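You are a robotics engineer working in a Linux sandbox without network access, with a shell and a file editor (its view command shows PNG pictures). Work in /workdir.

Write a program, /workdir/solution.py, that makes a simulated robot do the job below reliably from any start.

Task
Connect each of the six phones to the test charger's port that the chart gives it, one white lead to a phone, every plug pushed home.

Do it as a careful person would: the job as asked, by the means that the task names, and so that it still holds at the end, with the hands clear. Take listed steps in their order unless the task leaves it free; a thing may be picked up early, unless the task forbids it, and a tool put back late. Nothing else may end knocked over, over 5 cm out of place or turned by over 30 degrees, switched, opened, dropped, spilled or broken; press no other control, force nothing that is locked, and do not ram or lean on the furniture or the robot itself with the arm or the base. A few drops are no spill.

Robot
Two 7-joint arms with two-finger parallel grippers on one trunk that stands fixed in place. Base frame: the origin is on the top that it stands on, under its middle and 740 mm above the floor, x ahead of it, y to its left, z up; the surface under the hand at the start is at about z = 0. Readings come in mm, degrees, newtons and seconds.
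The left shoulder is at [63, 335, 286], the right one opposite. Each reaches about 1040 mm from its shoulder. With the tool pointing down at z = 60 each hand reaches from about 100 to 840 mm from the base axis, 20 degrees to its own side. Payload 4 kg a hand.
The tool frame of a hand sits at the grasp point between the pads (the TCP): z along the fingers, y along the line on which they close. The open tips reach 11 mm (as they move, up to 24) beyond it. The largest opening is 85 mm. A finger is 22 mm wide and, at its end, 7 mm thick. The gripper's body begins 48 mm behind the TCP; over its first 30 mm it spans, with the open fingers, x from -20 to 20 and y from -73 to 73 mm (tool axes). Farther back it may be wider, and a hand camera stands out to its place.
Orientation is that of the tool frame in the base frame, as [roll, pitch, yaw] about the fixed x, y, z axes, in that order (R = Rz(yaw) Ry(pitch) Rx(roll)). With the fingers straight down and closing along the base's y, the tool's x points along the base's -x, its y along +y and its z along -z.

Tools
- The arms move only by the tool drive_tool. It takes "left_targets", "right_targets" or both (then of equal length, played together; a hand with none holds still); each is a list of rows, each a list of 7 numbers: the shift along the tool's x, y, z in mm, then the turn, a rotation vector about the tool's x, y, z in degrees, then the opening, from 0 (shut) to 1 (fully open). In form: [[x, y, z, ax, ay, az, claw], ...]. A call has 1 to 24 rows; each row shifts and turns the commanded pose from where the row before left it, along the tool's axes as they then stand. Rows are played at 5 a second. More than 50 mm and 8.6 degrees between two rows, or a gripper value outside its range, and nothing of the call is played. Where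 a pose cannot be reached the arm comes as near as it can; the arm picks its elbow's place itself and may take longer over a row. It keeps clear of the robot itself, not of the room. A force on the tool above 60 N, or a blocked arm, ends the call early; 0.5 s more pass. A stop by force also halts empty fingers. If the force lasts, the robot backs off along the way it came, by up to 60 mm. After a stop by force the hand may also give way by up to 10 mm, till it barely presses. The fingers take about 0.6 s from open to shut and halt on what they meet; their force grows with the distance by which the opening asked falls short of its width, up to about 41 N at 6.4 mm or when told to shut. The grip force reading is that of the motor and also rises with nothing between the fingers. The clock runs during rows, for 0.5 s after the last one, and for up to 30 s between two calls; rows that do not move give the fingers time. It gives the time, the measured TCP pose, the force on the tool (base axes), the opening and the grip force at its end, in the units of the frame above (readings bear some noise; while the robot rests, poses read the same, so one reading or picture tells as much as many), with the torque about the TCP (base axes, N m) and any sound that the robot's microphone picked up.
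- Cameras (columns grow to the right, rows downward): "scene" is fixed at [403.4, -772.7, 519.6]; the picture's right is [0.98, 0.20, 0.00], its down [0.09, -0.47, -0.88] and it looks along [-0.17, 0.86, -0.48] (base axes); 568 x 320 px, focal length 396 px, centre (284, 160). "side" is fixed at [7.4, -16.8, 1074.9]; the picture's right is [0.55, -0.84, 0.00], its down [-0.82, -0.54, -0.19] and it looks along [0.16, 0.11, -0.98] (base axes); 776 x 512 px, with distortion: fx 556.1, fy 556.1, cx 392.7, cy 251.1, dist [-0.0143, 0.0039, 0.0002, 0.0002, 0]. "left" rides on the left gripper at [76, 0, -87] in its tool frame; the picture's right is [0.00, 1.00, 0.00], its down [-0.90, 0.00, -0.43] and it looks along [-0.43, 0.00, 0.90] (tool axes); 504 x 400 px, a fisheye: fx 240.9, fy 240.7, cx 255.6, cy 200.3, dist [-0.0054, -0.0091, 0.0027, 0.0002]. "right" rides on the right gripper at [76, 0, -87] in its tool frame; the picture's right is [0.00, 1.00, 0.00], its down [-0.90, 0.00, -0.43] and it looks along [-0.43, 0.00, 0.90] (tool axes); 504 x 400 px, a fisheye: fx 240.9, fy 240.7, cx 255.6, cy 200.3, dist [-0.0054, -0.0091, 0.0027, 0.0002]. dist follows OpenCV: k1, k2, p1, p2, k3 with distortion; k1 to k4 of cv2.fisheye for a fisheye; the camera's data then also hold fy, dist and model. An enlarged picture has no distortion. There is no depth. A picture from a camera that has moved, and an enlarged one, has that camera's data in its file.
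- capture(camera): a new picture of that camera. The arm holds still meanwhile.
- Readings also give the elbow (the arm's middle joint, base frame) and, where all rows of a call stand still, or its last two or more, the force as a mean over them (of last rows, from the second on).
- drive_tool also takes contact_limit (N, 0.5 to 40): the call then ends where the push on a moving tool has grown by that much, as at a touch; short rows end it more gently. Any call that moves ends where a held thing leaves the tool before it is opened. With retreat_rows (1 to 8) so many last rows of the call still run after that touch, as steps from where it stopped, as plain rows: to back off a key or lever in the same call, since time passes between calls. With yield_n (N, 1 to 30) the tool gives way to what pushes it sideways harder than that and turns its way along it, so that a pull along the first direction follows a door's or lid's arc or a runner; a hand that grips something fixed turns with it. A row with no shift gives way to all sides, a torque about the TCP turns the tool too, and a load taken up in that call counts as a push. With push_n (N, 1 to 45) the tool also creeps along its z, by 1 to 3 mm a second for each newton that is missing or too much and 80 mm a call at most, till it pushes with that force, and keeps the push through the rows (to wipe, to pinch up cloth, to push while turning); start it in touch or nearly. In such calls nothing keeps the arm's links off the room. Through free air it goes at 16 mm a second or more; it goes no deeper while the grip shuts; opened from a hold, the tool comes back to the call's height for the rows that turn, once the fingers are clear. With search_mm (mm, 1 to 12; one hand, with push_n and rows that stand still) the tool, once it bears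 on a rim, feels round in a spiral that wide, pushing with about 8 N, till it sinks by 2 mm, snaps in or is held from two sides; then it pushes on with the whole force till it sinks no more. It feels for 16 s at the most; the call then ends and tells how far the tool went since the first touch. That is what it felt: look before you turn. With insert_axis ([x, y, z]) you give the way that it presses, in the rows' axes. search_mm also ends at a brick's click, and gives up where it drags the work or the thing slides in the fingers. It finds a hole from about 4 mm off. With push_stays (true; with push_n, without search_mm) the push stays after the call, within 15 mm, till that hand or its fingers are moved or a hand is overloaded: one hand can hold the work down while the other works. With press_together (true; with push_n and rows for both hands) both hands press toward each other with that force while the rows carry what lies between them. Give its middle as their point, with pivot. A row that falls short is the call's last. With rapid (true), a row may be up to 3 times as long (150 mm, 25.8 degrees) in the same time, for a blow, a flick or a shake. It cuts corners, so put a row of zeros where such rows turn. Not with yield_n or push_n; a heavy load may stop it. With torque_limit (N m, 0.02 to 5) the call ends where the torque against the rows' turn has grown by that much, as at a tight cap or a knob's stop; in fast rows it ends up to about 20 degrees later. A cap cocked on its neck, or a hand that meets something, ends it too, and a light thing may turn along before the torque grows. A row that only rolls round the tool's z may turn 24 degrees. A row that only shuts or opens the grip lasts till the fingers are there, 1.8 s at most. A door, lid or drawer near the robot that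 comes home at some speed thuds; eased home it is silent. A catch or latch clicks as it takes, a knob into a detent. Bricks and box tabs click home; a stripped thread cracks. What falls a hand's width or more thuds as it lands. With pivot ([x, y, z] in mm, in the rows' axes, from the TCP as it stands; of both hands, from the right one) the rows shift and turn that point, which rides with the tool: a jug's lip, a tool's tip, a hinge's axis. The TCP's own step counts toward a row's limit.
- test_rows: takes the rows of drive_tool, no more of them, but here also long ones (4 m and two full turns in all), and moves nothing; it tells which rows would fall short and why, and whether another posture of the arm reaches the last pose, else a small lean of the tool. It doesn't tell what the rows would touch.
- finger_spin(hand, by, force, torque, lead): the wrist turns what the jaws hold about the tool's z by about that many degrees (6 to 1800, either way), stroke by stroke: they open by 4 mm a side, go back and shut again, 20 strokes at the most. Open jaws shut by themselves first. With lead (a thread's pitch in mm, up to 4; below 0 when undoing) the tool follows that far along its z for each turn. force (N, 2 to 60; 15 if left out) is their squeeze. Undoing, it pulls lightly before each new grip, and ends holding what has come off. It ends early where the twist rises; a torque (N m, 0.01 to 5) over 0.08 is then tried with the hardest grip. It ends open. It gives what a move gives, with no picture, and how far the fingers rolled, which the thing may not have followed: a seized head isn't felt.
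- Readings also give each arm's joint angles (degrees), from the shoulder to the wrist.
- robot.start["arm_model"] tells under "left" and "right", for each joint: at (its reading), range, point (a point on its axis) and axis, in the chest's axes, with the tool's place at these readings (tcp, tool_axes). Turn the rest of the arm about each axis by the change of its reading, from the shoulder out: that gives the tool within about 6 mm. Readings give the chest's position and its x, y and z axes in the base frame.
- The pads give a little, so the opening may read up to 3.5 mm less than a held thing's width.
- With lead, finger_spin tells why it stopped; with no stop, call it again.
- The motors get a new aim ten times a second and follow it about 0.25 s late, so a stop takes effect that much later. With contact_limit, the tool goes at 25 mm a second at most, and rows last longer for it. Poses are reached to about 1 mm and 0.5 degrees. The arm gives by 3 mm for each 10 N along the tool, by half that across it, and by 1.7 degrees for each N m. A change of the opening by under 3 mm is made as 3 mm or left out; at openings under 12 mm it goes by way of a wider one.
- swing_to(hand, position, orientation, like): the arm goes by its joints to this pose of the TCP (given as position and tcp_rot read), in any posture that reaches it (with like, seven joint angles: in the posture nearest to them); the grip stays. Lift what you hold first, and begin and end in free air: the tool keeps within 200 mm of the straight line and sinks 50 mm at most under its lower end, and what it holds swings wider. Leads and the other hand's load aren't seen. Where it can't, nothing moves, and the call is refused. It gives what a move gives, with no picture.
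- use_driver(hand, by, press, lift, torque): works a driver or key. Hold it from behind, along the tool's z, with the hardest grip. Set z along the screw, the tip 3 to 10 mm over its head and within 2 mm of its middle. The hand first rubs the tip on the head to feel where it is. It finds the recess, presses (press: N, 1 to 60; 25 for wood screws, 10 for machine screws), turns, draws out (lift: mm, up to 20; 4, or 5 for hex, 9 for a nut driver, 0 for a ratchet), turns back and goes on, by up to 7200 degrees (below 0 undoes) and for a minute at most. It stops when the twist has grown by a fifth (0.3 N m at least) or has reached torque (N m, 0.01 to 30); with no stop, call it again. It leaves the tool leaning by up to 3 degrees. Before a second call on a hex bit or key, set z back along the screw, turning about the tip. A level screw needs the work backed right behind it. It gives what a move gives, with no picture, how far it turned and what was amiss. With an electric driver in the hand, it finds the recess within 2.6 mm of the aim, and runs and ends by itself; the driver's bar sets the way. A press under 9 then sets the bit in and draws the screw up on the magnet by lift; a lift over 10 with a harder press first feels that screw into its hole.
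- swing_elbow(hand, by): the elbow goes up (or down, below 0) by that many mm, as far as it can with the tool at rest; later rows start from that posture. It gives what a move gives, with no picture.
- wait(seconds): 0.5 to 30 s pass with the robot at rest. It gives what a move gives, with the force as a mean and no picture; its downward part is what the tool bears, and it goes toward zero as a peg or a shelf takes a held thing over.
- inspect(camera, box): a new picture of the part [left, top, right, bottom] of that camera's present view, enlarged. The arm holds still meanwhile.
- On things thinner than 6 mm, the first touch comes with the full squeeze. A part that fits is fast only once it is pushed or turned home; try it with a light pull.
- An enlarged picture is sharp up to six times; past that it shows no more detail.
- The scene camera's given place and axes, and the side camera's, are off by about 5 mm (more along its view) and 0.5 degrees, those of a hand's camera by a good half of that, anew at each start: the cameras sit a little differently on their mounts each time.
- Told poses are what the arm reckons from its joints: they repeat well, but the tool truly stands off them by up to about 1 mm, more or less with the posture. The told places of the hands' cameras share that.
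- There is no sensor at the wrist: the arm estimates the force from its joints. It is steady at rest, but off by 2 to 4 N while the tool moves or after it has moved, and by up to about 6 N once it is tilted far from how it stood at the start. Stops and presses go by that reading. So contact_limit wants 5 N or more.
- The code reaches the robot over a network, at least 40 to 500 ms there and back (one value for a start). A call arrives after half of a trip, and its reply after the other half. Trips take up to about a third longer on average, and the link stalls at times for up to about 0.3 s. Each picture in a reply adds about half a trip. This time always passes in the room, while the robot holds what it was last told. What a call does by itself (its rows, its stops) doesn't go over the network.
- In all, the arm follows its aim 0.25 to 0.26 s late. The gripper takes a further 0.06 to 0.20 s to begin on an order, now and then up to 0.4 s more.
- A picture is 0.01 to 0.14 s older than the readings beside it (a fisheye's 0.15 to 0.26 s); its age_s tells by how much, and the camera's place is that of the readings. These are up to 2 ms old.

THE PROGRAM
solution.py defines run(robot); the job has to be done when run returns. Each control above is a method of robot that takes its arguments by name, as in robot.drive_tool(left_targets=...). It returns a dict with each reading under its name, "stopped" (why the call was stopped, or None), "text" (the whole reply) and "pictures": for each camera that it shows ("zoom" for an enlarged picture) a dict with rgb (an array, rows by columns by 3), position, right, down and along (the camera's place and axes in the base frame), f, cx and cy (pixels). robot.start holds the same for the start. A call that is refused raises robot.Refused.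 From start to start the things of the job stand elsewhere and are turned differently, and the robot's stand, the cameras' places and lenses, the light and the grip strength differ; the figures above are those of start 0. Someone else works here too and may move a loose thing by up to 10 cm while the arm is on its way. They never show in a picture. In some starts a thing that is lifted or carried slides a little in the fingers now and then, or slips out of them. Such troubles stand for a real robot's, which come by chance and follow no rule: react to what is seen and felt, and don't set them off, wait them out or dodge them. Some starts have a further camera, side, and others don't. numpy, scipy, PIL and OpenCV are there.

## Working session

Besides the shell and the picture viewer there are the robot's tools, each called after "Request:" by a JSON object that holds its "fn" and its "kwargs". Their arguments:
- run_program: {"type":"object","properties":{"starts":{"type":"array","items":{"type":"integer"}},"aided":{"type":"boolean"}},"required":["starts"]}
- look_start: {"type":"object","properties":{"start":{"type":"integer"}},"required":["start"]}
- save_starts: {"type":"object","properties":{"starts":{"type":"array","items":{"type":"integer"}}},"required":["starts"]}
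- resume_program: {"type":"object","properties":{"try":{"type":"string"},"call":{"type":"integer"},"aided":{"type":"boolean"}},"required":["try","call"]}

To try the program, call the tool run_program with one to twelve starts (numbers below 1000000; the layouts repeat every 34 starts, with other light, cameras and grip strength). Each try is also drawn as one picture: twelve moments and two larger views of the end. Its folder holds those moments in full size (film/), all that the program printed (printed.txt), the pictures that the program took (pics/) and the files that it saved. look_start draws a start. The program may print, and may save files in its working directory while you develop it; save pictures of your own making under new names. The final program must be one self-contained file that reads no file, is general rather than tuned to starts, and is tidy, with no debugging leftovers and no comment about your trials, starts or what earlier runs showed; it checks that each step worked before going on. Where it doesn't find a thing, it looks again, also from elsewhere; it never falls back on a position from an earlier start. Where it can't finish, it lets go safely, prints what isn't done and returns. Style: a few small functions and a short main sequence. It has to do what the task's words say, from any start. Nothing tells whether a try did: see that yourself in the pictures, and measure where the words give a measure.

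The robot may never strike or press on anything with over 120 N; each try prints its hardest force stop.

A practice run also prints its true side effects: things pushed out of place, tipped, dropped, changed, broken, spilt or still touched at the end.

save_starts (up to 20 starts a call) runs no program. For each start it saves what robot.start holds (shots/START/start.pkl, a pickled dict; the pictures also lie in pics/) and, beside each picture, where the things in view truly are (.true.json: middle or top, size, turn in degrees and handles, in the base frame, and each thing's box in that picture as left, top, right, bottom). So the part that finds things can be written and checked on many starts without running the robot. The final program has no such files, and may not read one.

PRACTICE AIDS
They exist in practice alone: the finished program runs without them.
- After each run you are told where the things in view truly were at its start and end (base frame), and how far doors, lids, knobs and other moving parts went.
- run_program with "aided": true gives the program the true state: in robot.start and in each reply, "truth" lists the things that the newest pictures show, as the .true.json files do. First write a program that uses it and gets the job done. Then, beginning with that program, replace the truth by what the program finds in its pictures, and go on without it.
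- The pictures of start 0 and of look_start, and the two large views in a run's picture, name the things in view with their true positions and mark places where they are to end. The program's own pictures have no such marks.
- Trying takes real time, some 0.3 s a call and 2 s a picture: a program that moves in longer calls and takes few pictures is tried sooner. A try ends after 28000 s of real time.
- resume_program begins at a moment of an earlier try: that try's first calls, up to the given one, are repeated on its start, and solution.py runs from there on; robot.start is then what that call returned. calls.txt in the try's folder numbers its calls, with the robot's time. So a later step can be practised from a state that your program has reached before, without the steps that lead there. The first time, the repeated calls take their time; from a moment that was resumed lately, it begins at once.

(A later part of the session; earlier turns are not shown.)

View /workdir/v/m.png

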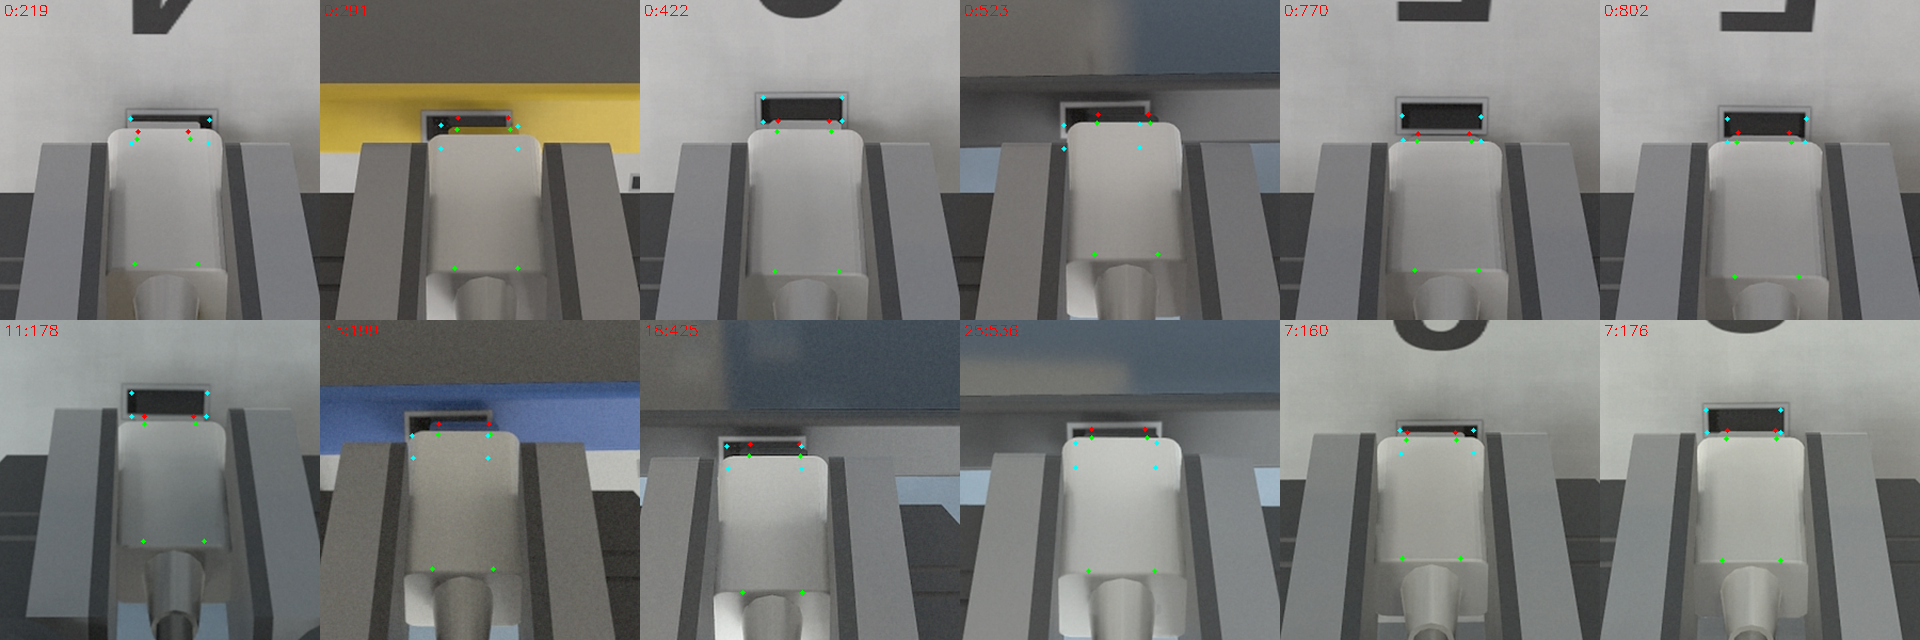

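```bash
cd /workdir; ls; wc -l src/*
```

```text
__pycache__
a1.py
a2.py
a3.py
a4.py
allfake.sh
b1.py
b2.py
b3.py
b4.py
b5.py
b6.py
b7.py
b8.py
build.py
c1.py
dance.py
data.pkl
dev_tail.py
dv.py
emu.py
fake.py
fake_eyes.py
fp.py
k0.py
k1.py
lg.sh
lib0.py
m1.py
mkdata.py
mont.py
pics
runs
sheet.py
shots
solution.py
src
src_019
src_020
src_020b
st.py
start0
t1.py
tcal.py
tg.py
tpick.py
tpl.py
tplan.py
truth.py
tst.py
v
x1.py
   26 src/10_head.py
   51 src/15_pose.py
  246 src/20_view.py
  169 src/30_arm.py
  133 src/40_robot.py
  451 src/50_job.py
 1076 total
```

```bash
cd /workdir; cat src/10_head.py src/15_pose.py src/20_view.py
```

```text
"""Connects each phone to the charger port that the chart gives it.

A lead lies flat, but its plugs go in upright.  So the right hand takes a plug
across its front and passes it to the left hand, which takes it from behind and
plugs it in.  The lead's other plug is caught while it hangs from the left hand.

Lengths are in mm and angles in degrees.  Poses are 4 x 4 matrices.  A plug's
frame lies in the middle of its body, with z toward its tip and y across its width.
"""
import re
import warnings
from collections import namedtuple
from contextlib import suppress

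import cv2
import numpy as np
from scipy.optimize import linear_sum_assignment
from scipy.spatial.transform import Rotation

warnings.filterwarnings("ignore", "Gimbal lock")

LEFT, RIGHT = "left", "right"

# Offsets from the middle of their row, from left to right, which is from port 1 to port 6.
PORTS, PHONES, COLUMNS = (pitch * np.linspace(2.5, -2.5, 6) for pitch in (42, 80, 67.5))
CHARGER_TOP, PHONE_TOP = 38.5, 146.5


# ---------------------------------------------------------------- poses

def shift(x=0, y=0, z=0):
    matrix = np.eye(4)
    matrix[:3, 3] = x, y, z
    return matrix


def turn(axes, *angles):
    matrix = np.eye(4)
    matrix[:3, :3] = Rotation.from_euler(axes, angles if len(angles) > 1 else angles[0], degrees=True).as_matrix()
    return matrix


def pose(x, y, z, yaw, pitch=0):
    """A hand with its camera's side toward the bearing yaw, its fingers tilted from straight down toward that side."""
    return shift(x, y, z) @ turn("ZYX", yaw, -pitch, 180)


def steps(start, goals, stride=40):
    """Poses in straight lines from start through the goals, near enough together for one row each."""
    path = []
    for goal in goals:
        way = goal[:3, 3] - start[:3, 3]
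        twist = Rotation.from_matrix(start[:3, :3].T @ goal[:3, :3]).as_rotvec()
        count = int(np.ceil(max(np.linalg.norm(way) / stride, np.degrees(np.linalg.norm(twist)) / 7, 1e-3)))
        for part in np.arange(1, count + 1) / count:
            path.append(shift(*way * part) @ start)
            path[-1][:3, :3] = start[:3, :3] @ Rotation.from_rotvec(twist * part).as_matrix()
        start = goal
    return path


def grid(*ranges):
    return np.stack(np.meshgrid(*ranges, indexing="ij"), -1).reshape(-1, len(ranges)).astype(float)


def above(place, height):
    return shift(z=height) @ place


def moved(frame, offsets):
    """A frame shifted along its x, y and z, then tilted about its x and y, then twisted about its z."""
    return frame @ shift(*offsets[:3]) @ turn("XYZ", *offsets[3:])


def facing(plug, direction):
    """Of a plug's two frames, the one whose x points more in a direction."""
    return plug if plug[:3, 0] @ direction > 0 else plug @ turn("Z", 180)


# ---------------------------------------------------------------- pictures

class View:
    """A hand camera's picture, sampled at points of the base frame."""

    def __init__(self, picture, camera):
        self.picture, self.position, self.axes = picture, camera[:3, 3], camera[:3, :3]
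        self.colour = np.log(picture["rgb"].astype(np.float32) + 8)
        self.soft, self.grey = cv2.GaussianBlur(self.colour, (0, 0), 1), self.colour.mean(2)
        self.white = self.colour[..., 0] - self.colour[..., 2] + 0.3 * self.grey  # as against the blue table

    def pixel(self, points):
        picture = self.picture
        x, y, z = np.moveaxis((points - self.position) @ self.axes, -1, 0)
        if picture.get("model") == "fisheye":
            radius = np.hypot(x, y) + 1e-9
            angle = np.arctan2(radius, z)
            scale = angle * np.polyval([*picture["dist"][::-1], 1], angle ** 2) / radius
        else:
            scale = 1 / np.maximum(z, 1e-3)
        return np.stack([picture["cx"] + picture["f"] * x * scale,
                         picture["cy"] + picture.get("fy", picture["f"]) * y * scale], -1)

    def sample(self, image, points):
        """The image's values at a two-dimensional array of points."""
        return cv2.remap(image, self.pixel(points).astype(np.float32), None, cv2.INTER_LINEAR,
                         borderMode=cv2.BORDER_REPLICATE)

    def reader(self, image, plane=np.eye(4)):
        """A function that reads the image at a thing's points, for many places (x, y, turn) of it on a plane."""
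        def read(places, points):
            x, y, turn = places.T[:, :, None]
            flat = x + 1j * y + np.exp(1j * np.radians(turn)) * (points[:, 0] + 1j * points[:, 1])
            spots = np.stack(np.broadcast_arrays(flat.real, flat.imag, points[:, 2]), -1)
            return self.sample(image, spots @ plane[:3, :3].T + plane[:3, 3])
        return read


def in_parts(score, trials):
    return np.concatenate([score(part) for part in np.array_split(trials, len(trials) // 4000 + 1)])


def best_fit(score, guess, spans, counts):
    """The parameters near a guess that score highest, by ever finer grids, and their score."""
    guess, spans, counts = (np.array(value, float) for value in (guess, spans, counts))
    for _ in range(4):
        trials = guess + grid(*(np.linspace(-span, span, 2 * int(count) + 1) for span, count in zip(spans, counts)))
        scores = in_parts(score, trials)
        guess, spans, counts = trials[scores.argmax()], spans / np.maximum(counts, 1), np.minimum(counts, 3)
    return guess, scores.max()


def contrast(first, second, enough=0.5):
    return np.minimum(np.linalg.norm(first - second, axis=-1), enough).mean(1)


def find_phones(view):
    """The place of the row of phones, how well it fits, and the phones' colours from left to right."""
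    read = view.reader(view.colour)

    def score(places):
        face = lambda across, height: read(places, grid([-4.5], PHONES + across, [height + 1.5]))
        middle = face(0, 125)
        edges = sum(contrast(middle, face(*spot)) for spot in ((38, 125), (-38, 125), (0, 158), (0, 84), (0, 101)))
        flaws = sum(contrast(middle, face(*spot)) for spot in ((27, 125), (-27, 125), (15, 138), (0, 70), (0, 50)))
        return edges - flaws

    place, fit = best_fit(score, [450, 200, 0], [90, 300, 6], [18, 75, 2])
    return place, fit, np.median(read(place[None], grid([-4.5], PHONES, range(114, 136, 3))).reshape(6, -1, 3), 1)


def find_chart(view, phones):
    """How well the chart behind the phones fits, and its colours from port 1 on."""
    read = view.reader(view.colour)

    def row(places, across, height):
        return read(places, grid([0.62 * height], COLUMNS + across, [154 + height]))

    def score(places):
        middle, paper = row(places, 0, 0), np.maximum(row(places, 21, 0), row(places, -21, 0))
        words = np.mean([paper - row(places, across, -30) for across in (-12, -4, 4, 12)], (0, 3))
        flaws = sum(contrast(middle, row(places, *spot)) for spot in ((8, 13), (-8, 13), (8, -13), (-8, -13)))
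        return 2 * contrast(middle, paper) + 2 * np.minimum(words.min(1), 0.2) - flaws - contrast(paper, row(places, 0, -50))

    place, fit = best_fit(score, phones + [135, 0, 0], [50, 110, 9], [12, 28, 5])
    return fit, np.median([row(place[None], across, height)[0] for across in (-5, 5) for height in (-10, 0, 10)], 0)


def find_charger(view, guess):
    """The place of the charger's row of ports, and how well it fits."""
    read = view.reader(view.grey)

    def score(places):
        def darker(ahead, across):
            return np.minimum(light - read(places, grid(ahead, across, [CHARGER_TOP])), 0.4).mean(1)

        blank = read(places, grid([-28, 0, 14], np.r_[PORTS + 21, -126], [CHARGER_TOP]))
        light = blank.mean(1, keepdims=True)
        return (darker([0], PORTS) + darker([-22], PORTS) + darker([-39], PORTS) + darker([37], PORTS)
                + darker([-15, 15], [-141, 141]) - 4 * blank.std(1))

    return best_fit(score, guess, [70, 100, 21], [23, 25, 10])


def pair_up(chart, phones):
    """For each port, the number from the left of the phone that has its colour."""
    chart, phones = (colours - colours.mean(0) for colours in (chart, phones))
    return linear_sum_assignment(((chart[:, None] - phones) ** 2).sum(2))[1]


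def camera_error(view, tool):
    """How far a hand's camera stands off its told place (tool axes), from the light strips on its open fingers."""
    grey, length = cv2.GaussianBlur(np.exp(view.grey), (0, 0), 0.7), np.arange(-22, 0, 3)

    def score(errors):
        def level(across, along):
            points = grid([11], np.r_[across, np.negative(across)], along) - errors[:, None]
            return view.sample(grey, points @ tool[:3, :3].T + tool[:3, 3]).mean(1)

        return sum(np.maximum(edge, 0) ** 0.5 for step in (0.4, 1.2) for edge in (
            level([44.5 + step], length) - level([44.5 - step], length),
            level([49.5 - step], length) - level([49.5 + step], length),
            level([46, 47, 48], [-25 + 2 * step]) - level([46, 47, 48], [-25 - 2 * step]))) / level([44, 47, 50], length) ** 0.5

    return best_fit(score, [0, 0, 0], [8, 7, 10], [12, 10, 10])


def find_plugs(view, *ranges):
    """The plugs on the table within ranges of x and y, as rows of x, y and the turn of the tip; the clearest first."""
    read = view.reader(view.white, shift(z=4))
    outline = grid(np.arange(-31, 28, 2), np.arange(-11, 12, 2), [0])
    half = np.select([outline[:, 0] > end for end in (19, 12, -12, -19)], [-1, 4.33, 6.5, 2.7], 1.75)
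    shape = np.clip((half - abs(outline[:, 1])) / 2 + 0.5, 0, 1)
    shape = (shape - shape.mean()) / np.linalg.norm(shape - shape.mean())

    def score(places):
        seen = read(places, outline)
        return seen @ shape / np.sqrt(seen.var(1) * len(shape) + 0.3)

    xs, ys = (np.arange(low, high, 2) for low, high in ranges)
    image = read(grid(xs, [0], [0]), grid([0], ys, [0]))
    blobs = cv2.GaussianBlur(image, (0, 0), 2) - cv2.GaussianBlur(image, (0, 0), 6)
    peaks = np.flatnonzero((blobs == cv2.dilate(blobs, np.ones((13, 13)))) & (blobs > 0.08))
    spots = grid(xs, ys, [0])[peaks[np.argsort(-blobs.flat[peaks])][:24]]
    plugs = []
    for place, fit in sorted((best_fit(score, spot, [8, 8, 180], [3, 3, 15]) for spot in spots), key=lambda found: -found[1]):
        if fit > 0.77 and all(np.linalg.norm(place[:2] - other[:2]) > 10 for other in plugs):
            plugs.append(place)
    return plugs


def find_socket(view, socket, span):
    """The pose of the socket near a guess, and how well it fits: a dark slot in a lighter rim."""
    read = view.reader(cv2.GaussianBlur(view.grey, (0, 0), 1), socket)
    length, ends = np.linspace(-3.6, 3.6, 5), [-0.7, 0.7]

    def score(places):
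        level = lambda across, along: read(places, grid(across, along, [0])).mean(1)
        sides = [level([sign * 2.05], length) - level([sign * 1.2], length) for sign in (-1, 1)]
        sides += [level(ends, [sign * 5.0]) - level(ends, [sign * 4.1]) for sign in (-1, 1)]
        return np.mean(sides, 0) + np.min(sides, 0)

    (x, y, _), fit = best_fit(score, [0, 0, 0], [span, span, 0], [4 * span, 4 * span, 0])
    return socket @ shift(x, y), fit


def unit(vectors):
    return vectors / np.linalg.norm(vectors, axis=-1, keepdims=True)


def plug_edges(eyes):
    """For eyes in a plug's frame: points on its edges, the way out across each, and how many of their faces show."""
    across = unit(np.cross(eyes, [0, 0, 1]))[:, None] * [[1], [-1]]
    lines = [np.sign(across) * [2.2, 4.7, 0] + 1.8 * across + [0, 0, z] for z in range(-11, 12, 3)]
    lines += [radius * across + [0, 0, z] for z, radius in ((-16, 2.6), (-18.5, 2.3), (-22, 1.75))]
    points, outs, faces = [*lines], [across] * len(lines), [np.ones((len(eyes), 2 * len(lines)))]
    rim = np.vstack([grid([-4, 4], [-4, -1.5, 1.5, 4], [0]), grid([-1.5, 1.5], [-6.5, 6.5], [0]),
                     grid([-3.5, 3.5], [-6, 6], [0])])
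    sides = unit(np.sign(rim) * (abs(rim) > [3, 5, 0]))
    for end in np.array([[0, 0, -1], [0, 0, 1]]):
        rays = eyes[:, None] - rim - 12 * end
        out = unit(np.cross(rays, np.cross(sides, end)))
        points.append(eyes[:, None] - rays)
        outs.append(out * np.sign((out * (sides + end)).sum(2, keepdims=True)))
        faces.append(1 * (rays @ end > 0) + ((rays * sides).sum(2) > 0))
    return np.hstack(points), np.hstack(outs), np.hstack(faces)


def plug_fit(view, places, axes, step):
    """How well a picture shows a plug's edges, give or take a step, for many poses of it."""
    points, outs, faces = plug_edges(((view.position - places)[:, None] @ axes)[:, 0])
    inner, outer = (view.sample(view.soft, places[:, None] + (points + side * outs) @ axes.swapaxes(1, 2))
                    for side in (-step, step))
    whiter = np.tanh((inner - outer) @ [11, 1, -9]) * (faces == 1)
    strength = np.tanh(5 * np.linalg.norm(inner - outer, axis=2)) * (faces > 0)
    return (whiter.sum(1) / (faces == 1).sum(1) + strength.sum(1) / (faces > 0).sum(1)) / 2


def locate_plug(views, frame, spans, twist=0, count=8000):
    """The offsets of a plug in the air from a frame (see `moved`), within spans, and how well they fit."""
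    def score(offsets):
        places = offsets[:, :3] @ frame[:3, :3].T + frame[:3, 3]
        axes = frame[:3, :3] @ Rotation.from_euler("XYZ", offsets[:, 3:], degrees=True).as_matrix()
        return np.mean([plug_fit(view, places, axes, step) for view in views], 0)

    random, middle = np.random.default_rng(0), np.array([0, 0, 0, 0, 0, twist])
    trials = random.uniform(middle - spans, middle + spans, (count, 6))
    for step, kept in zip(np.geomspace(2.5, 0.35, 12), np.geomspace(200, 10, 12).astype(int)):
        fits = in_parts(score, trials)
        best = np.argsort(-fits)[:kept]
        first, second, third = trials[random.choice(best, (3, 1000))]
        stray = random.normal(size=(1000, 6)) * step * [0.4, 0.4, 0.4, 1.5, 1.5, 3]
        stray += (second - third) * random.uniform(0, 0.7, (1000, 1)) ** 2
        trials = np.vstack([trials[best], np.clip(first + stray, middle - spans, middle + spans)])
    return trials[0], fits.max()


def run_up(view, plug, ahead):
    """The way from a grip on a lying plug to where the table ahead of it is bare enough for the fingers to land."""
    runs, read = np.arange(0, 54 - ahead, 12), view.reader(view.white, shift(z=4))
    soles = [grid(np.arange(-12, 13, 2) + ahead + run, [-18, -15, -12, 12, 15, 18], [0]) for run in runs]
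    seen = np.array([read(plug[None, :3], sole)[0] for sole in soles])
    clutter = np.percentile(abs(seen - np.median(seen)), 92, axis=1)
    return turn("Z", plug[2])[:3, 0] * runs[np.argmin(clutter + runs / 150)]


def find_held(view, tool, depth):
    """The pose in the tool of a plug that is held from behind, by the edges of its body and its tip."""
    read = view.reader(view.soft, tool @ turn("X", 90))

    def score(trials):
        places = np.c_[trials[:, 0], np.full(len(trials), depth), trials[:, 1]]

        def edge(out, along, across):
            inner, outer = (read(places, grid([out + side], [along], [-across, across])) for side in (-0.3, 0.3))
            return contrast(inner, outer, 0.3)

        flaws = np.sort([edge(4, along, 3) for along in np.arange(-9, 10)], 0)[-2:].sum(0)
        return (edge(1.2, 18.2, 3) - edge(1.2, 18.2, 5.2) + edge(4, 11.7, 3) + edge(4, 11.3, 5.2) + 2 * edge(4, -11.7, 3)
                - flaws - (trials[:, 1] / 40) ** 2)

    (x, lean), fit = best_fit(score, [0, 0], [9, 20], [45, 20])
    note("held", depth, x, -lean, fit)
    return shift(x, 0, depth) @ turn("Y", -lean)
```

```bash
cd /workdir; cat src/30_arm.py src/40_robot.py
```

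```text
# ---------------------------------------------------------------- postures

UPPER_ARM, FOREARM, HAND = 421, 314.5, 309.5
SHOULDER = {LEFT: np.array([60, 335, 286]), RIGHT: np.array([60, -335, 286])}
SENSE = {LEFT: np.array([-1, 1, 1, 1, 1, 1, 1]), RIGHT: np.array([1, 1, -1, 1, -1, 1, -1])}
JOINT_LIMITS = np.array([175, 126, 175, 145, 175, 117, 175])
JOINT_MARGINS = np.array([10, 10, 10, 2, 10, 6, 10])
# Balls (x, y, z, radius) in the tool frame that enclose the wrist, the hand and its camera.
HAND_BALLS = np.array([[0, 0, -255, 47], [0, 0, -200, 47], [0, 0, -150, 47], [0, 0, -105, 45], [-30, 0, -100, 27],
                       [50, 0, -98, 27], [78, 0, -98, 27], [0, 45, -68, 20], [0, -45, -68, 20], [0, 0, -25, 22],
                       [0, 12, 5, 12], [0, -12, 5, 12]])


def chain(side, joints):
    """For postures in rows: the joints' places and axes, and the tool's place and axes."""
    place, axes = np.tile(SHOULDER[side], (len(joints), 1)), np.tile(np.eye(3), (len(joints), 1, 1))
    places, hinges = [], []
    for joint, length in enumerate((0, 0, UPPER_ARM, 0, FOREARM, 0, HAND)):
        hinge = np.eye(3)[2 - joint % 2] * SENSE[side][joint]
        places.append(place)
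        hinges.append(axes @ hinge)
        axes = axes @ Rotation.from_rotvec(joints[:, joint, None] * hinge, degrees=True).as_matrix()
        place = place + length * axes[:, :, 2]
    return np.stack(places, 1), np.stack(hinges, 1), place, axes * [-1, -1, 1]


def postures(side, goal):
    """Joint angles that put the tool at a pose, for all the places of the elbow."""
    wrist = goal[:3, 3] - HAND * goal[:3, 2] - SHOULDER[side]
    reach = np.linalg.norm(wrist)
    if not UPPER_ARM - FOREARM < reach < UPPER_ARM + FOREARM:
        return np.zeros((0, 7))
    along = (UPPER_ARM ** 2 + reach ** 2 - FOREARM ** 2) / (2 * reach)
    up = np.cross(np.cross(wrist, [0, 0, 1]), wrist)
    up *= np.sqrt(UPPER_ARM ** 2 - along ** 2) / np.linalg.norm(up)
    swivels = Rotation.from_rotvec(np.outer(np.arange(-88, 90, 5), wrist / reach), degrees=True)
    upper = (wrist * along / reach + swivels.apply(up)) / UPPER_ARM
    lower = (wrist - upper * UPPER_ARM) / FOREARM
    bend = np.arccos(upper[0] @ lower[0])
    hinge = np.cross(upper, lower) / np.sin(bend)
    frames = [Rotation.from_matrix(np.stack([np.cross(hinge, link), hinge, link], -1)) for link in (upper, lower)]
    last = frames[1].inv() * Rotation.from_matrix(goal[:3, :3] * [-1, -1, 1])
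    angles = np.degrees(np.c_[frames[0].as_euler("ZYZ"), np.full(len(upper), bend), last.as_euler("ZYZ")])
    for first in (0, 4):
        flipped = angles.copy()
        flipped[:, first:first + 3] = angles[:, first:first + 3] * [1, -1, 1] + [180, 0, 180]
        angles = np.vstack([angles, flipped])
    angles = (angles * SENSE[side] + 180) % 360 - 180
    return angles[(abs(angles) < JOINT_LIMITS - JOINT_MARGINS).all(1)]


def follow(side, joints, goal):
    """Where postures come to when the tool takes a short step to a pose, moving the joints least."""
    for _ in range(3):
        places, hinges, place, axes = chain(side, joints)
        error = np.c_[goal[:3, 3] - place, 1000 * Rotation.from_matrix(goal[:3, :3] @ axes.swapaxes(1, 2)).as_rotvec()]
        rates = np.concatenate([np.cross(hinges, place[:, None] - places), 1000 * hinges], 2)
        change = rates @ np.linalg.solve(rates.swapaxes(1, 2) @ rates + 10 * np.eye(6), error[..., None])
        joints = joints + np.degrees(change[..., 0])
    return joints, (np.linalg.norm(error, axis=1) < 3) & (abs(joints) < JOINT_LIMITS - JOINT_MARGINS).all(1)


def balls(side, joints):
    """For postures in rows, the middles of balls that enclose the arm; and their radii."""
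    places, _, place, axes = chain(side, joints)
    links = [places[:, a] + (places[:, b] - places[:, a]) * part for a, b in ((0, 3), (3, 4)) for part in np.arange(2, 9) / 8]
    hand = place[:, None] + HAND_BALLS[:, :3] @ axes.swapaxes(1, 2)
    return np.concatenate([np.stack(links, 1), hand], 1), np.r_[np.full(len(links), 52), HAND_BALLS[:, 3]]


def base(side):
    return np.linspace(SHOULDER[side] * [1, 1, 0], SHOULDER[side], 6)


def furniture(phones, ports):
    """Boxes (lowest corner, highest corner) that the arms have to keep out of."""
    (x, y), far = phones[:2], 3000
    return np.array([
        [[-far, -far, -far], [far, far, -20]],  # table
        [[-far, y + 475, -far], [far, far, far]],  # left wall
        [[-far, -far, -far], [-190, far, far]],  # behind the robot
        [[x + 270, -far, -far], [far, far, far]],  # front wall
        [[x + 80, y - 280, 0], [far, y + 280, 150]], [[x + 150, y - 280, 0], [far, y + 280, 275]],  # chart
        [[x + 20, -far, 0], [far, y - 280, 130]],  # bottles and cards
        [[x - 6, y - 235, 0], [x + 6, y + 235, PHONE_TOP]], [[x - 18, y - 245, 0], [x + 18, y + 245, 45]],  # rack
        [[-100, -28, 0], [85, 28, 75]], [[-100, -30, 0], [10, 30, 1100]],  # the camera's pole
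        *([port - [35, 31, CHARGER_TOP], port + [35, 31, 0]] for port in ports)])


class Planner:
    """Finds ways for an arm that keep it out of boxes, and away from the other arm's balls (x, y, z, radius)."""

    def __init__(self, side, joints, boxes, others, farthest):
        self.side, self.joints, self.boxes, self.others, self.farthest = side, joints, boxes, others, farthest

    def gaps(self, joints):
        middles, radii = balls(self.side, joints)
        outside = np.maximum(self.boxes[:, 0] - middles[:, :, None], middles[:, :, None] - self.boxes[:, 1])
        apart = np.linalg.norm(middles[:, :, None] - self.others[:, :3], axis=3) - self.others[:, 3]
        trunk = np.concatenate([middles[:, :4], np.tile(base(self.side), (len(joints), 1, 1))], 1)
        own = np.linalg.norm(middles[:, -12:, None] - trunk[:, None], axis=3).min(2) - 50 - radii[-12:]
        return np.c_[own, np.linalg.norm(np.maximum(outside, 0), axis=3).min(2) - radii, apart.min(2) - radii]

    def starts(self, goals, starts=None):
        """Postures for the first goal from which the tool can go straight on through the rest, and their costs."""
        starts = ends = postures(self.side, goals[0]) if starts is None else starts
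        costs = np.zeros(len(starts))
        for step in steps(goals[0], goals):
            if not len(starts):
                break
            ends, reached = follow(self.side, ends, step)
            gaps = self.gaps(ends)[:, :-8]  # the hands themselves may meet
            costs = np.maximum(costs, crowding(gaps) + 2 * np.maximum(abs(ends) - JOINT_LIMITS + 25, 0).sum(1))
            starts, ends, costs = (part[reached & (gaps.min(1) > 0)] for part in (starts, ends, costs))
        return starts, costs

    def swing_costs(self, vias, ends):
        """The costs of swings by the joints through one posture to another, for those in rows."""
        here, there = chain(self.side, self.joints[None])[2], chain(self.side, ends)[2]
        costs = 0
        for part in np.linspace(0.05, 0.95, 19):
            between = vias + (self.joints - vias) * max(1 - 2 * part, 0) + (ends - vias) * max(2 * part - 1, 0)
            tools = chain(self.side, between)[2]
            astray = np.linalg.norm(tools - here - (there - here) * part, axis=1)
            sunk = np.maximum(np.minimum(here, there) - tools, 0)[:, 2]
            beyond = np.maximum(tools[:, 0] - self.farthest, 0)
            costs += (crowding(self.gaps(between)) + (astray / 40) ** 2 + (sunk / 15) ** 2 + (beyond / 8) ** 2) / 8
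        return costs + (abs(vias - self.joints).max(1) + abs(ends - vias).max(1)) / 5

    def route(self, goals, rank):
        """Postures to swing through to the first goal, by the best way or one of a lower rank; or none."""
        ends, costs = self.starts(goals)
        if not len(ends):
            return []
        costs += abs(ends[:, 0:6:2]).sum(1) / 4 - chain(self.side, ends)[0][:, 3, 2] / 5
        end = ends[np.argsort(costs + np.minimum(self.swing_costs((self.joints + ends) / 2, ends), 200))[3 * rank % len(ends)]]
        detours = np.random.default_rng(rank).normal(size=(150, 7)) * np.linspace(0, 40, 150)[:, None]
        vias = np.clip((self.joints + end) / 2 + detours, 3 - JOINT_LIMITS, JOINT_LIMITS - 3)
        best = np.argmin(self.swing_costs(vias, end[None]) + 15 * detours.any(1))
        if best or rank:
            return self.stages(self.joints, vias[best]) + self.stages(vias[best], end)
        return self.stages(self.joints, end)

    def stages(self, start, end):
        """Cuts a swing into parts, each of which keeps the tool near a straight line."""
        tools = chain(self.side, np.linspace(start, end, 13))[2]
        astray = np.linalg.norm(tools - np.linspace(tools[0], tools[-1], 13), axis=1).max()
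        if astray < 160 and tools[:, 2].min() > tools[[0, -1], 2].min() - 35:
            return [end]
        return self.stages(start, (start + end) / 2) + self.stages((start + end) / 2, end)


def crowding(gaps):
    return 60 * np.exp(-gaps / 20).sum(1)


def obstacle(side, joints):
    """Balls (x, y, z, radius) that enclose an arm: six for its base, then the rest."""
    middles, radii = balls(side, joints[None])
    return np.c_[np.vstack([base(side), middles[0]]), np.r_[[48] * 6, radii]]


def within_reach(side, goal):
    """The goal, with the hand leaning out from the shoulder if it is far away."""
    wrist = goal[:3, 3] - HAND * goal[:3, 2] - SHOULDER[side]
    bearing, lean = np.degrees(np.arctan2(wrist[1], wrist[0])), np.clip((np.linalg.norm(wrist) - 600) / 5, 0, 30)
    return shift(*goal[:3, 3]) @ turn("ZYZ", bearing, -lean, -bearing) @ shift(*-goal[:3, 3]) @ goal


# ---------------------------------------------------------------- the robot

PARKED = {LEFT: pose(520, 335, 520, 0, 45), RIGHT: pose(420, -335, 420, 0, 20)}
LANE = 265  # the x of the free strip before the charger, where the hands meet
WIDE, THICK, TIP = 13, 8, 7  # a plug's body, and the length of its tip
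AJAR = 0.4  # an opening that leaves some room on either side of a plug


class Trouble(Exception):
    """A step did not work."""


class Bench:
    """The robot, its newest readings, and what it has found and done on the bench."""

    def __init__(self, robot):
        self.robot, self.readings = robot, robot.start
        self.left, self.right = Arm(self, LEFT), Arm(self, RIGHT)
        self.phones = np.array([400, max(self.left.tool[1, 3] - 380, 0), 0])  # as near as the walls can be
        self.charger = self.pairs = None
        self.plugged = [0] * 6  # for each port, how many plugs of its lead are home
        self.missed = []  # where the fingers have failed to get a plug
        self.sounds = []  # a plug goes home with a snap, and comes out with a pop

    def call(self, control, may_stop=False, **arguments):
        reply = getattr(self.robot, control)(**arguments)
        self.sounds += re.findall(r"\b(snap|pop)\b", reply["text"].partition("heard:")[2])
        if "left_position" in reply:
            self.readings = reply
        if reply["stopped"] and not may_stop:
            raise Trouble(reply["stopped"])
        return reply

    def port(self, number):
        x, y, yaw = self.charger
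        return shift(x, y, CHARGER_TOP) @ turn("Z", yaw) @ shift(y=PORTS[number])

    def phone(self, port):
        x, y, yaw = self.phones
        return shift(x, y, PHONE_TOP) @ turn("Z", yaw) @ shift(y=PHONES[self.pairs[port]])

    def boxes(self):
        ports = [] if self.charger is None else [self.port(number)[:3, 3] for number in range(6)]
        return furniture(self.phones, ports)


class Arm:
    """An arm with its hand and camera."""

    def __init__(self, bench, side):
        self.bench, self.side, self.claw = bench, side, 1.0
        self.grip = np.eye(4)  # the pose in the tool of the plug that it holds
        camera = np.eye(4)
        camera[:3] = np.column_stack([bench.readings["pictures"][side][key] for key in ("right", "down", "along", "position")])
        self.mount = np.linalg.solve(self.tool, camera)

    def read(self, name):
        return np.array(self.bench.readings[f"{self.side}_{name}"])

    @property
    def other(self):
        return self.bench.left if self.side == RIGHT else self.bench.right

    @property
    def tool(self):
        return shift(*self.read("position")) @ turn("xyz", *self.read("tcp_rot"))

    @property
    def holds(self):
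        return self.claw == 0 and THICK - 1.5 < self.read("opening") < WIDE + 4

    def drive(self, *goals, stride=40, **options):
        """Goes through the goals in straight lines."""
        path = steps(self.tool, goals, stride)
        moves = [np.linalg.solve(start, end) for start, end in zip([self.tool] + path, path)]
        rows = [[*move[:3, 3].tolist(), *Rotation.from_matrix(move[:3, :3]).as_rotvec(degrees=True).tolist(), self.claw]
                for move in moves]
        for first in range(0, len(rows), 24):
            self.bench.call("drive_tool", **{f"{self.side}_targets": rows[first:first + 24]}, **options)

    def set_claw(self, claw):
        if claw != self.claw:
            self.claw = claw
            self.drive(self.tool, self.tool)

    def planner(self, alone=False):
        """A planner for the arm; a lead that hangs from its hand is kept away from the phones."""
        others = obstacle(self.other.side, self.other.read("joint angles"))[:6 if alone else None]
        return Planner(self.side, self.read("joint angles"), self.bench.boxes(), others, LANE + 35 if self.holds else np.inf)

    def can_drive(self, *goals):
        return len(self.planner().starts([self.tool, *goals], self.read("joint angles")[None])[0]) > 0

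    def go(self, *goals):
        """Goes to the first goal, in a posture from which the rest can be reached in straight lines."""
        if len(steps(self.tool, goals[:1], 15)) <= 6 and self.can_drive(*goals):
            return self.drive(goals[0])
        for rank in range(5):
            route = self.planner().route(goals, rank)
            if not route:
                break
            _, _, places, axes = chain(self.side, np.array(route))
            places[-1], axes[-1] = goals[0][:3, 3], goals[0][:3, :3]
            try:
                for place, angles, joints in zip(places, Rotation.from_matrix(axes).as_euler("xyz", degrees=True), route):
                    self.bench.call("swing_to", hand=self.side, position=place.tolist(), orientation=angles.tolist(),
                                    like=joints.tolist())
                return
            except self.bench.robot.Refused:
                continue
        raise Trouble(f"the {self.side} arm has no way to {goals[0][:3, 3].round()}")

    def park(self):
        if not np.allclose(self.tool, PARKED[self.side], atol=5):
            self.go(PARKED[self.side])

    def grasp(self, *widths):
        """Shuts the fingers on a plug, across one of these widths if any are given; else opens them and backs off."""
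        self.set_claw(0)
        note("closed", self.side, self.read("opening"))
        if not self.holds or widths and not any(-1.1 < self.read("opening") - width < 0.7 for width in widths):
            self.let_go(60)
            raise Trouble(f"the {self.side} hand did not get the plug")

    def let_go(self, back):
        self.set_claw(AJAR)
        self.drive(self.tool @ shift(z=-back))

    def look(self, box=None):
        reply = self.bench.call("inspect", camera=self.side, box=box) if box else self.bench.call("capture", camera=self.side)
        return View(reply["pictures"]["zoom" if box else self.side], self.tool @ self.mount)
```

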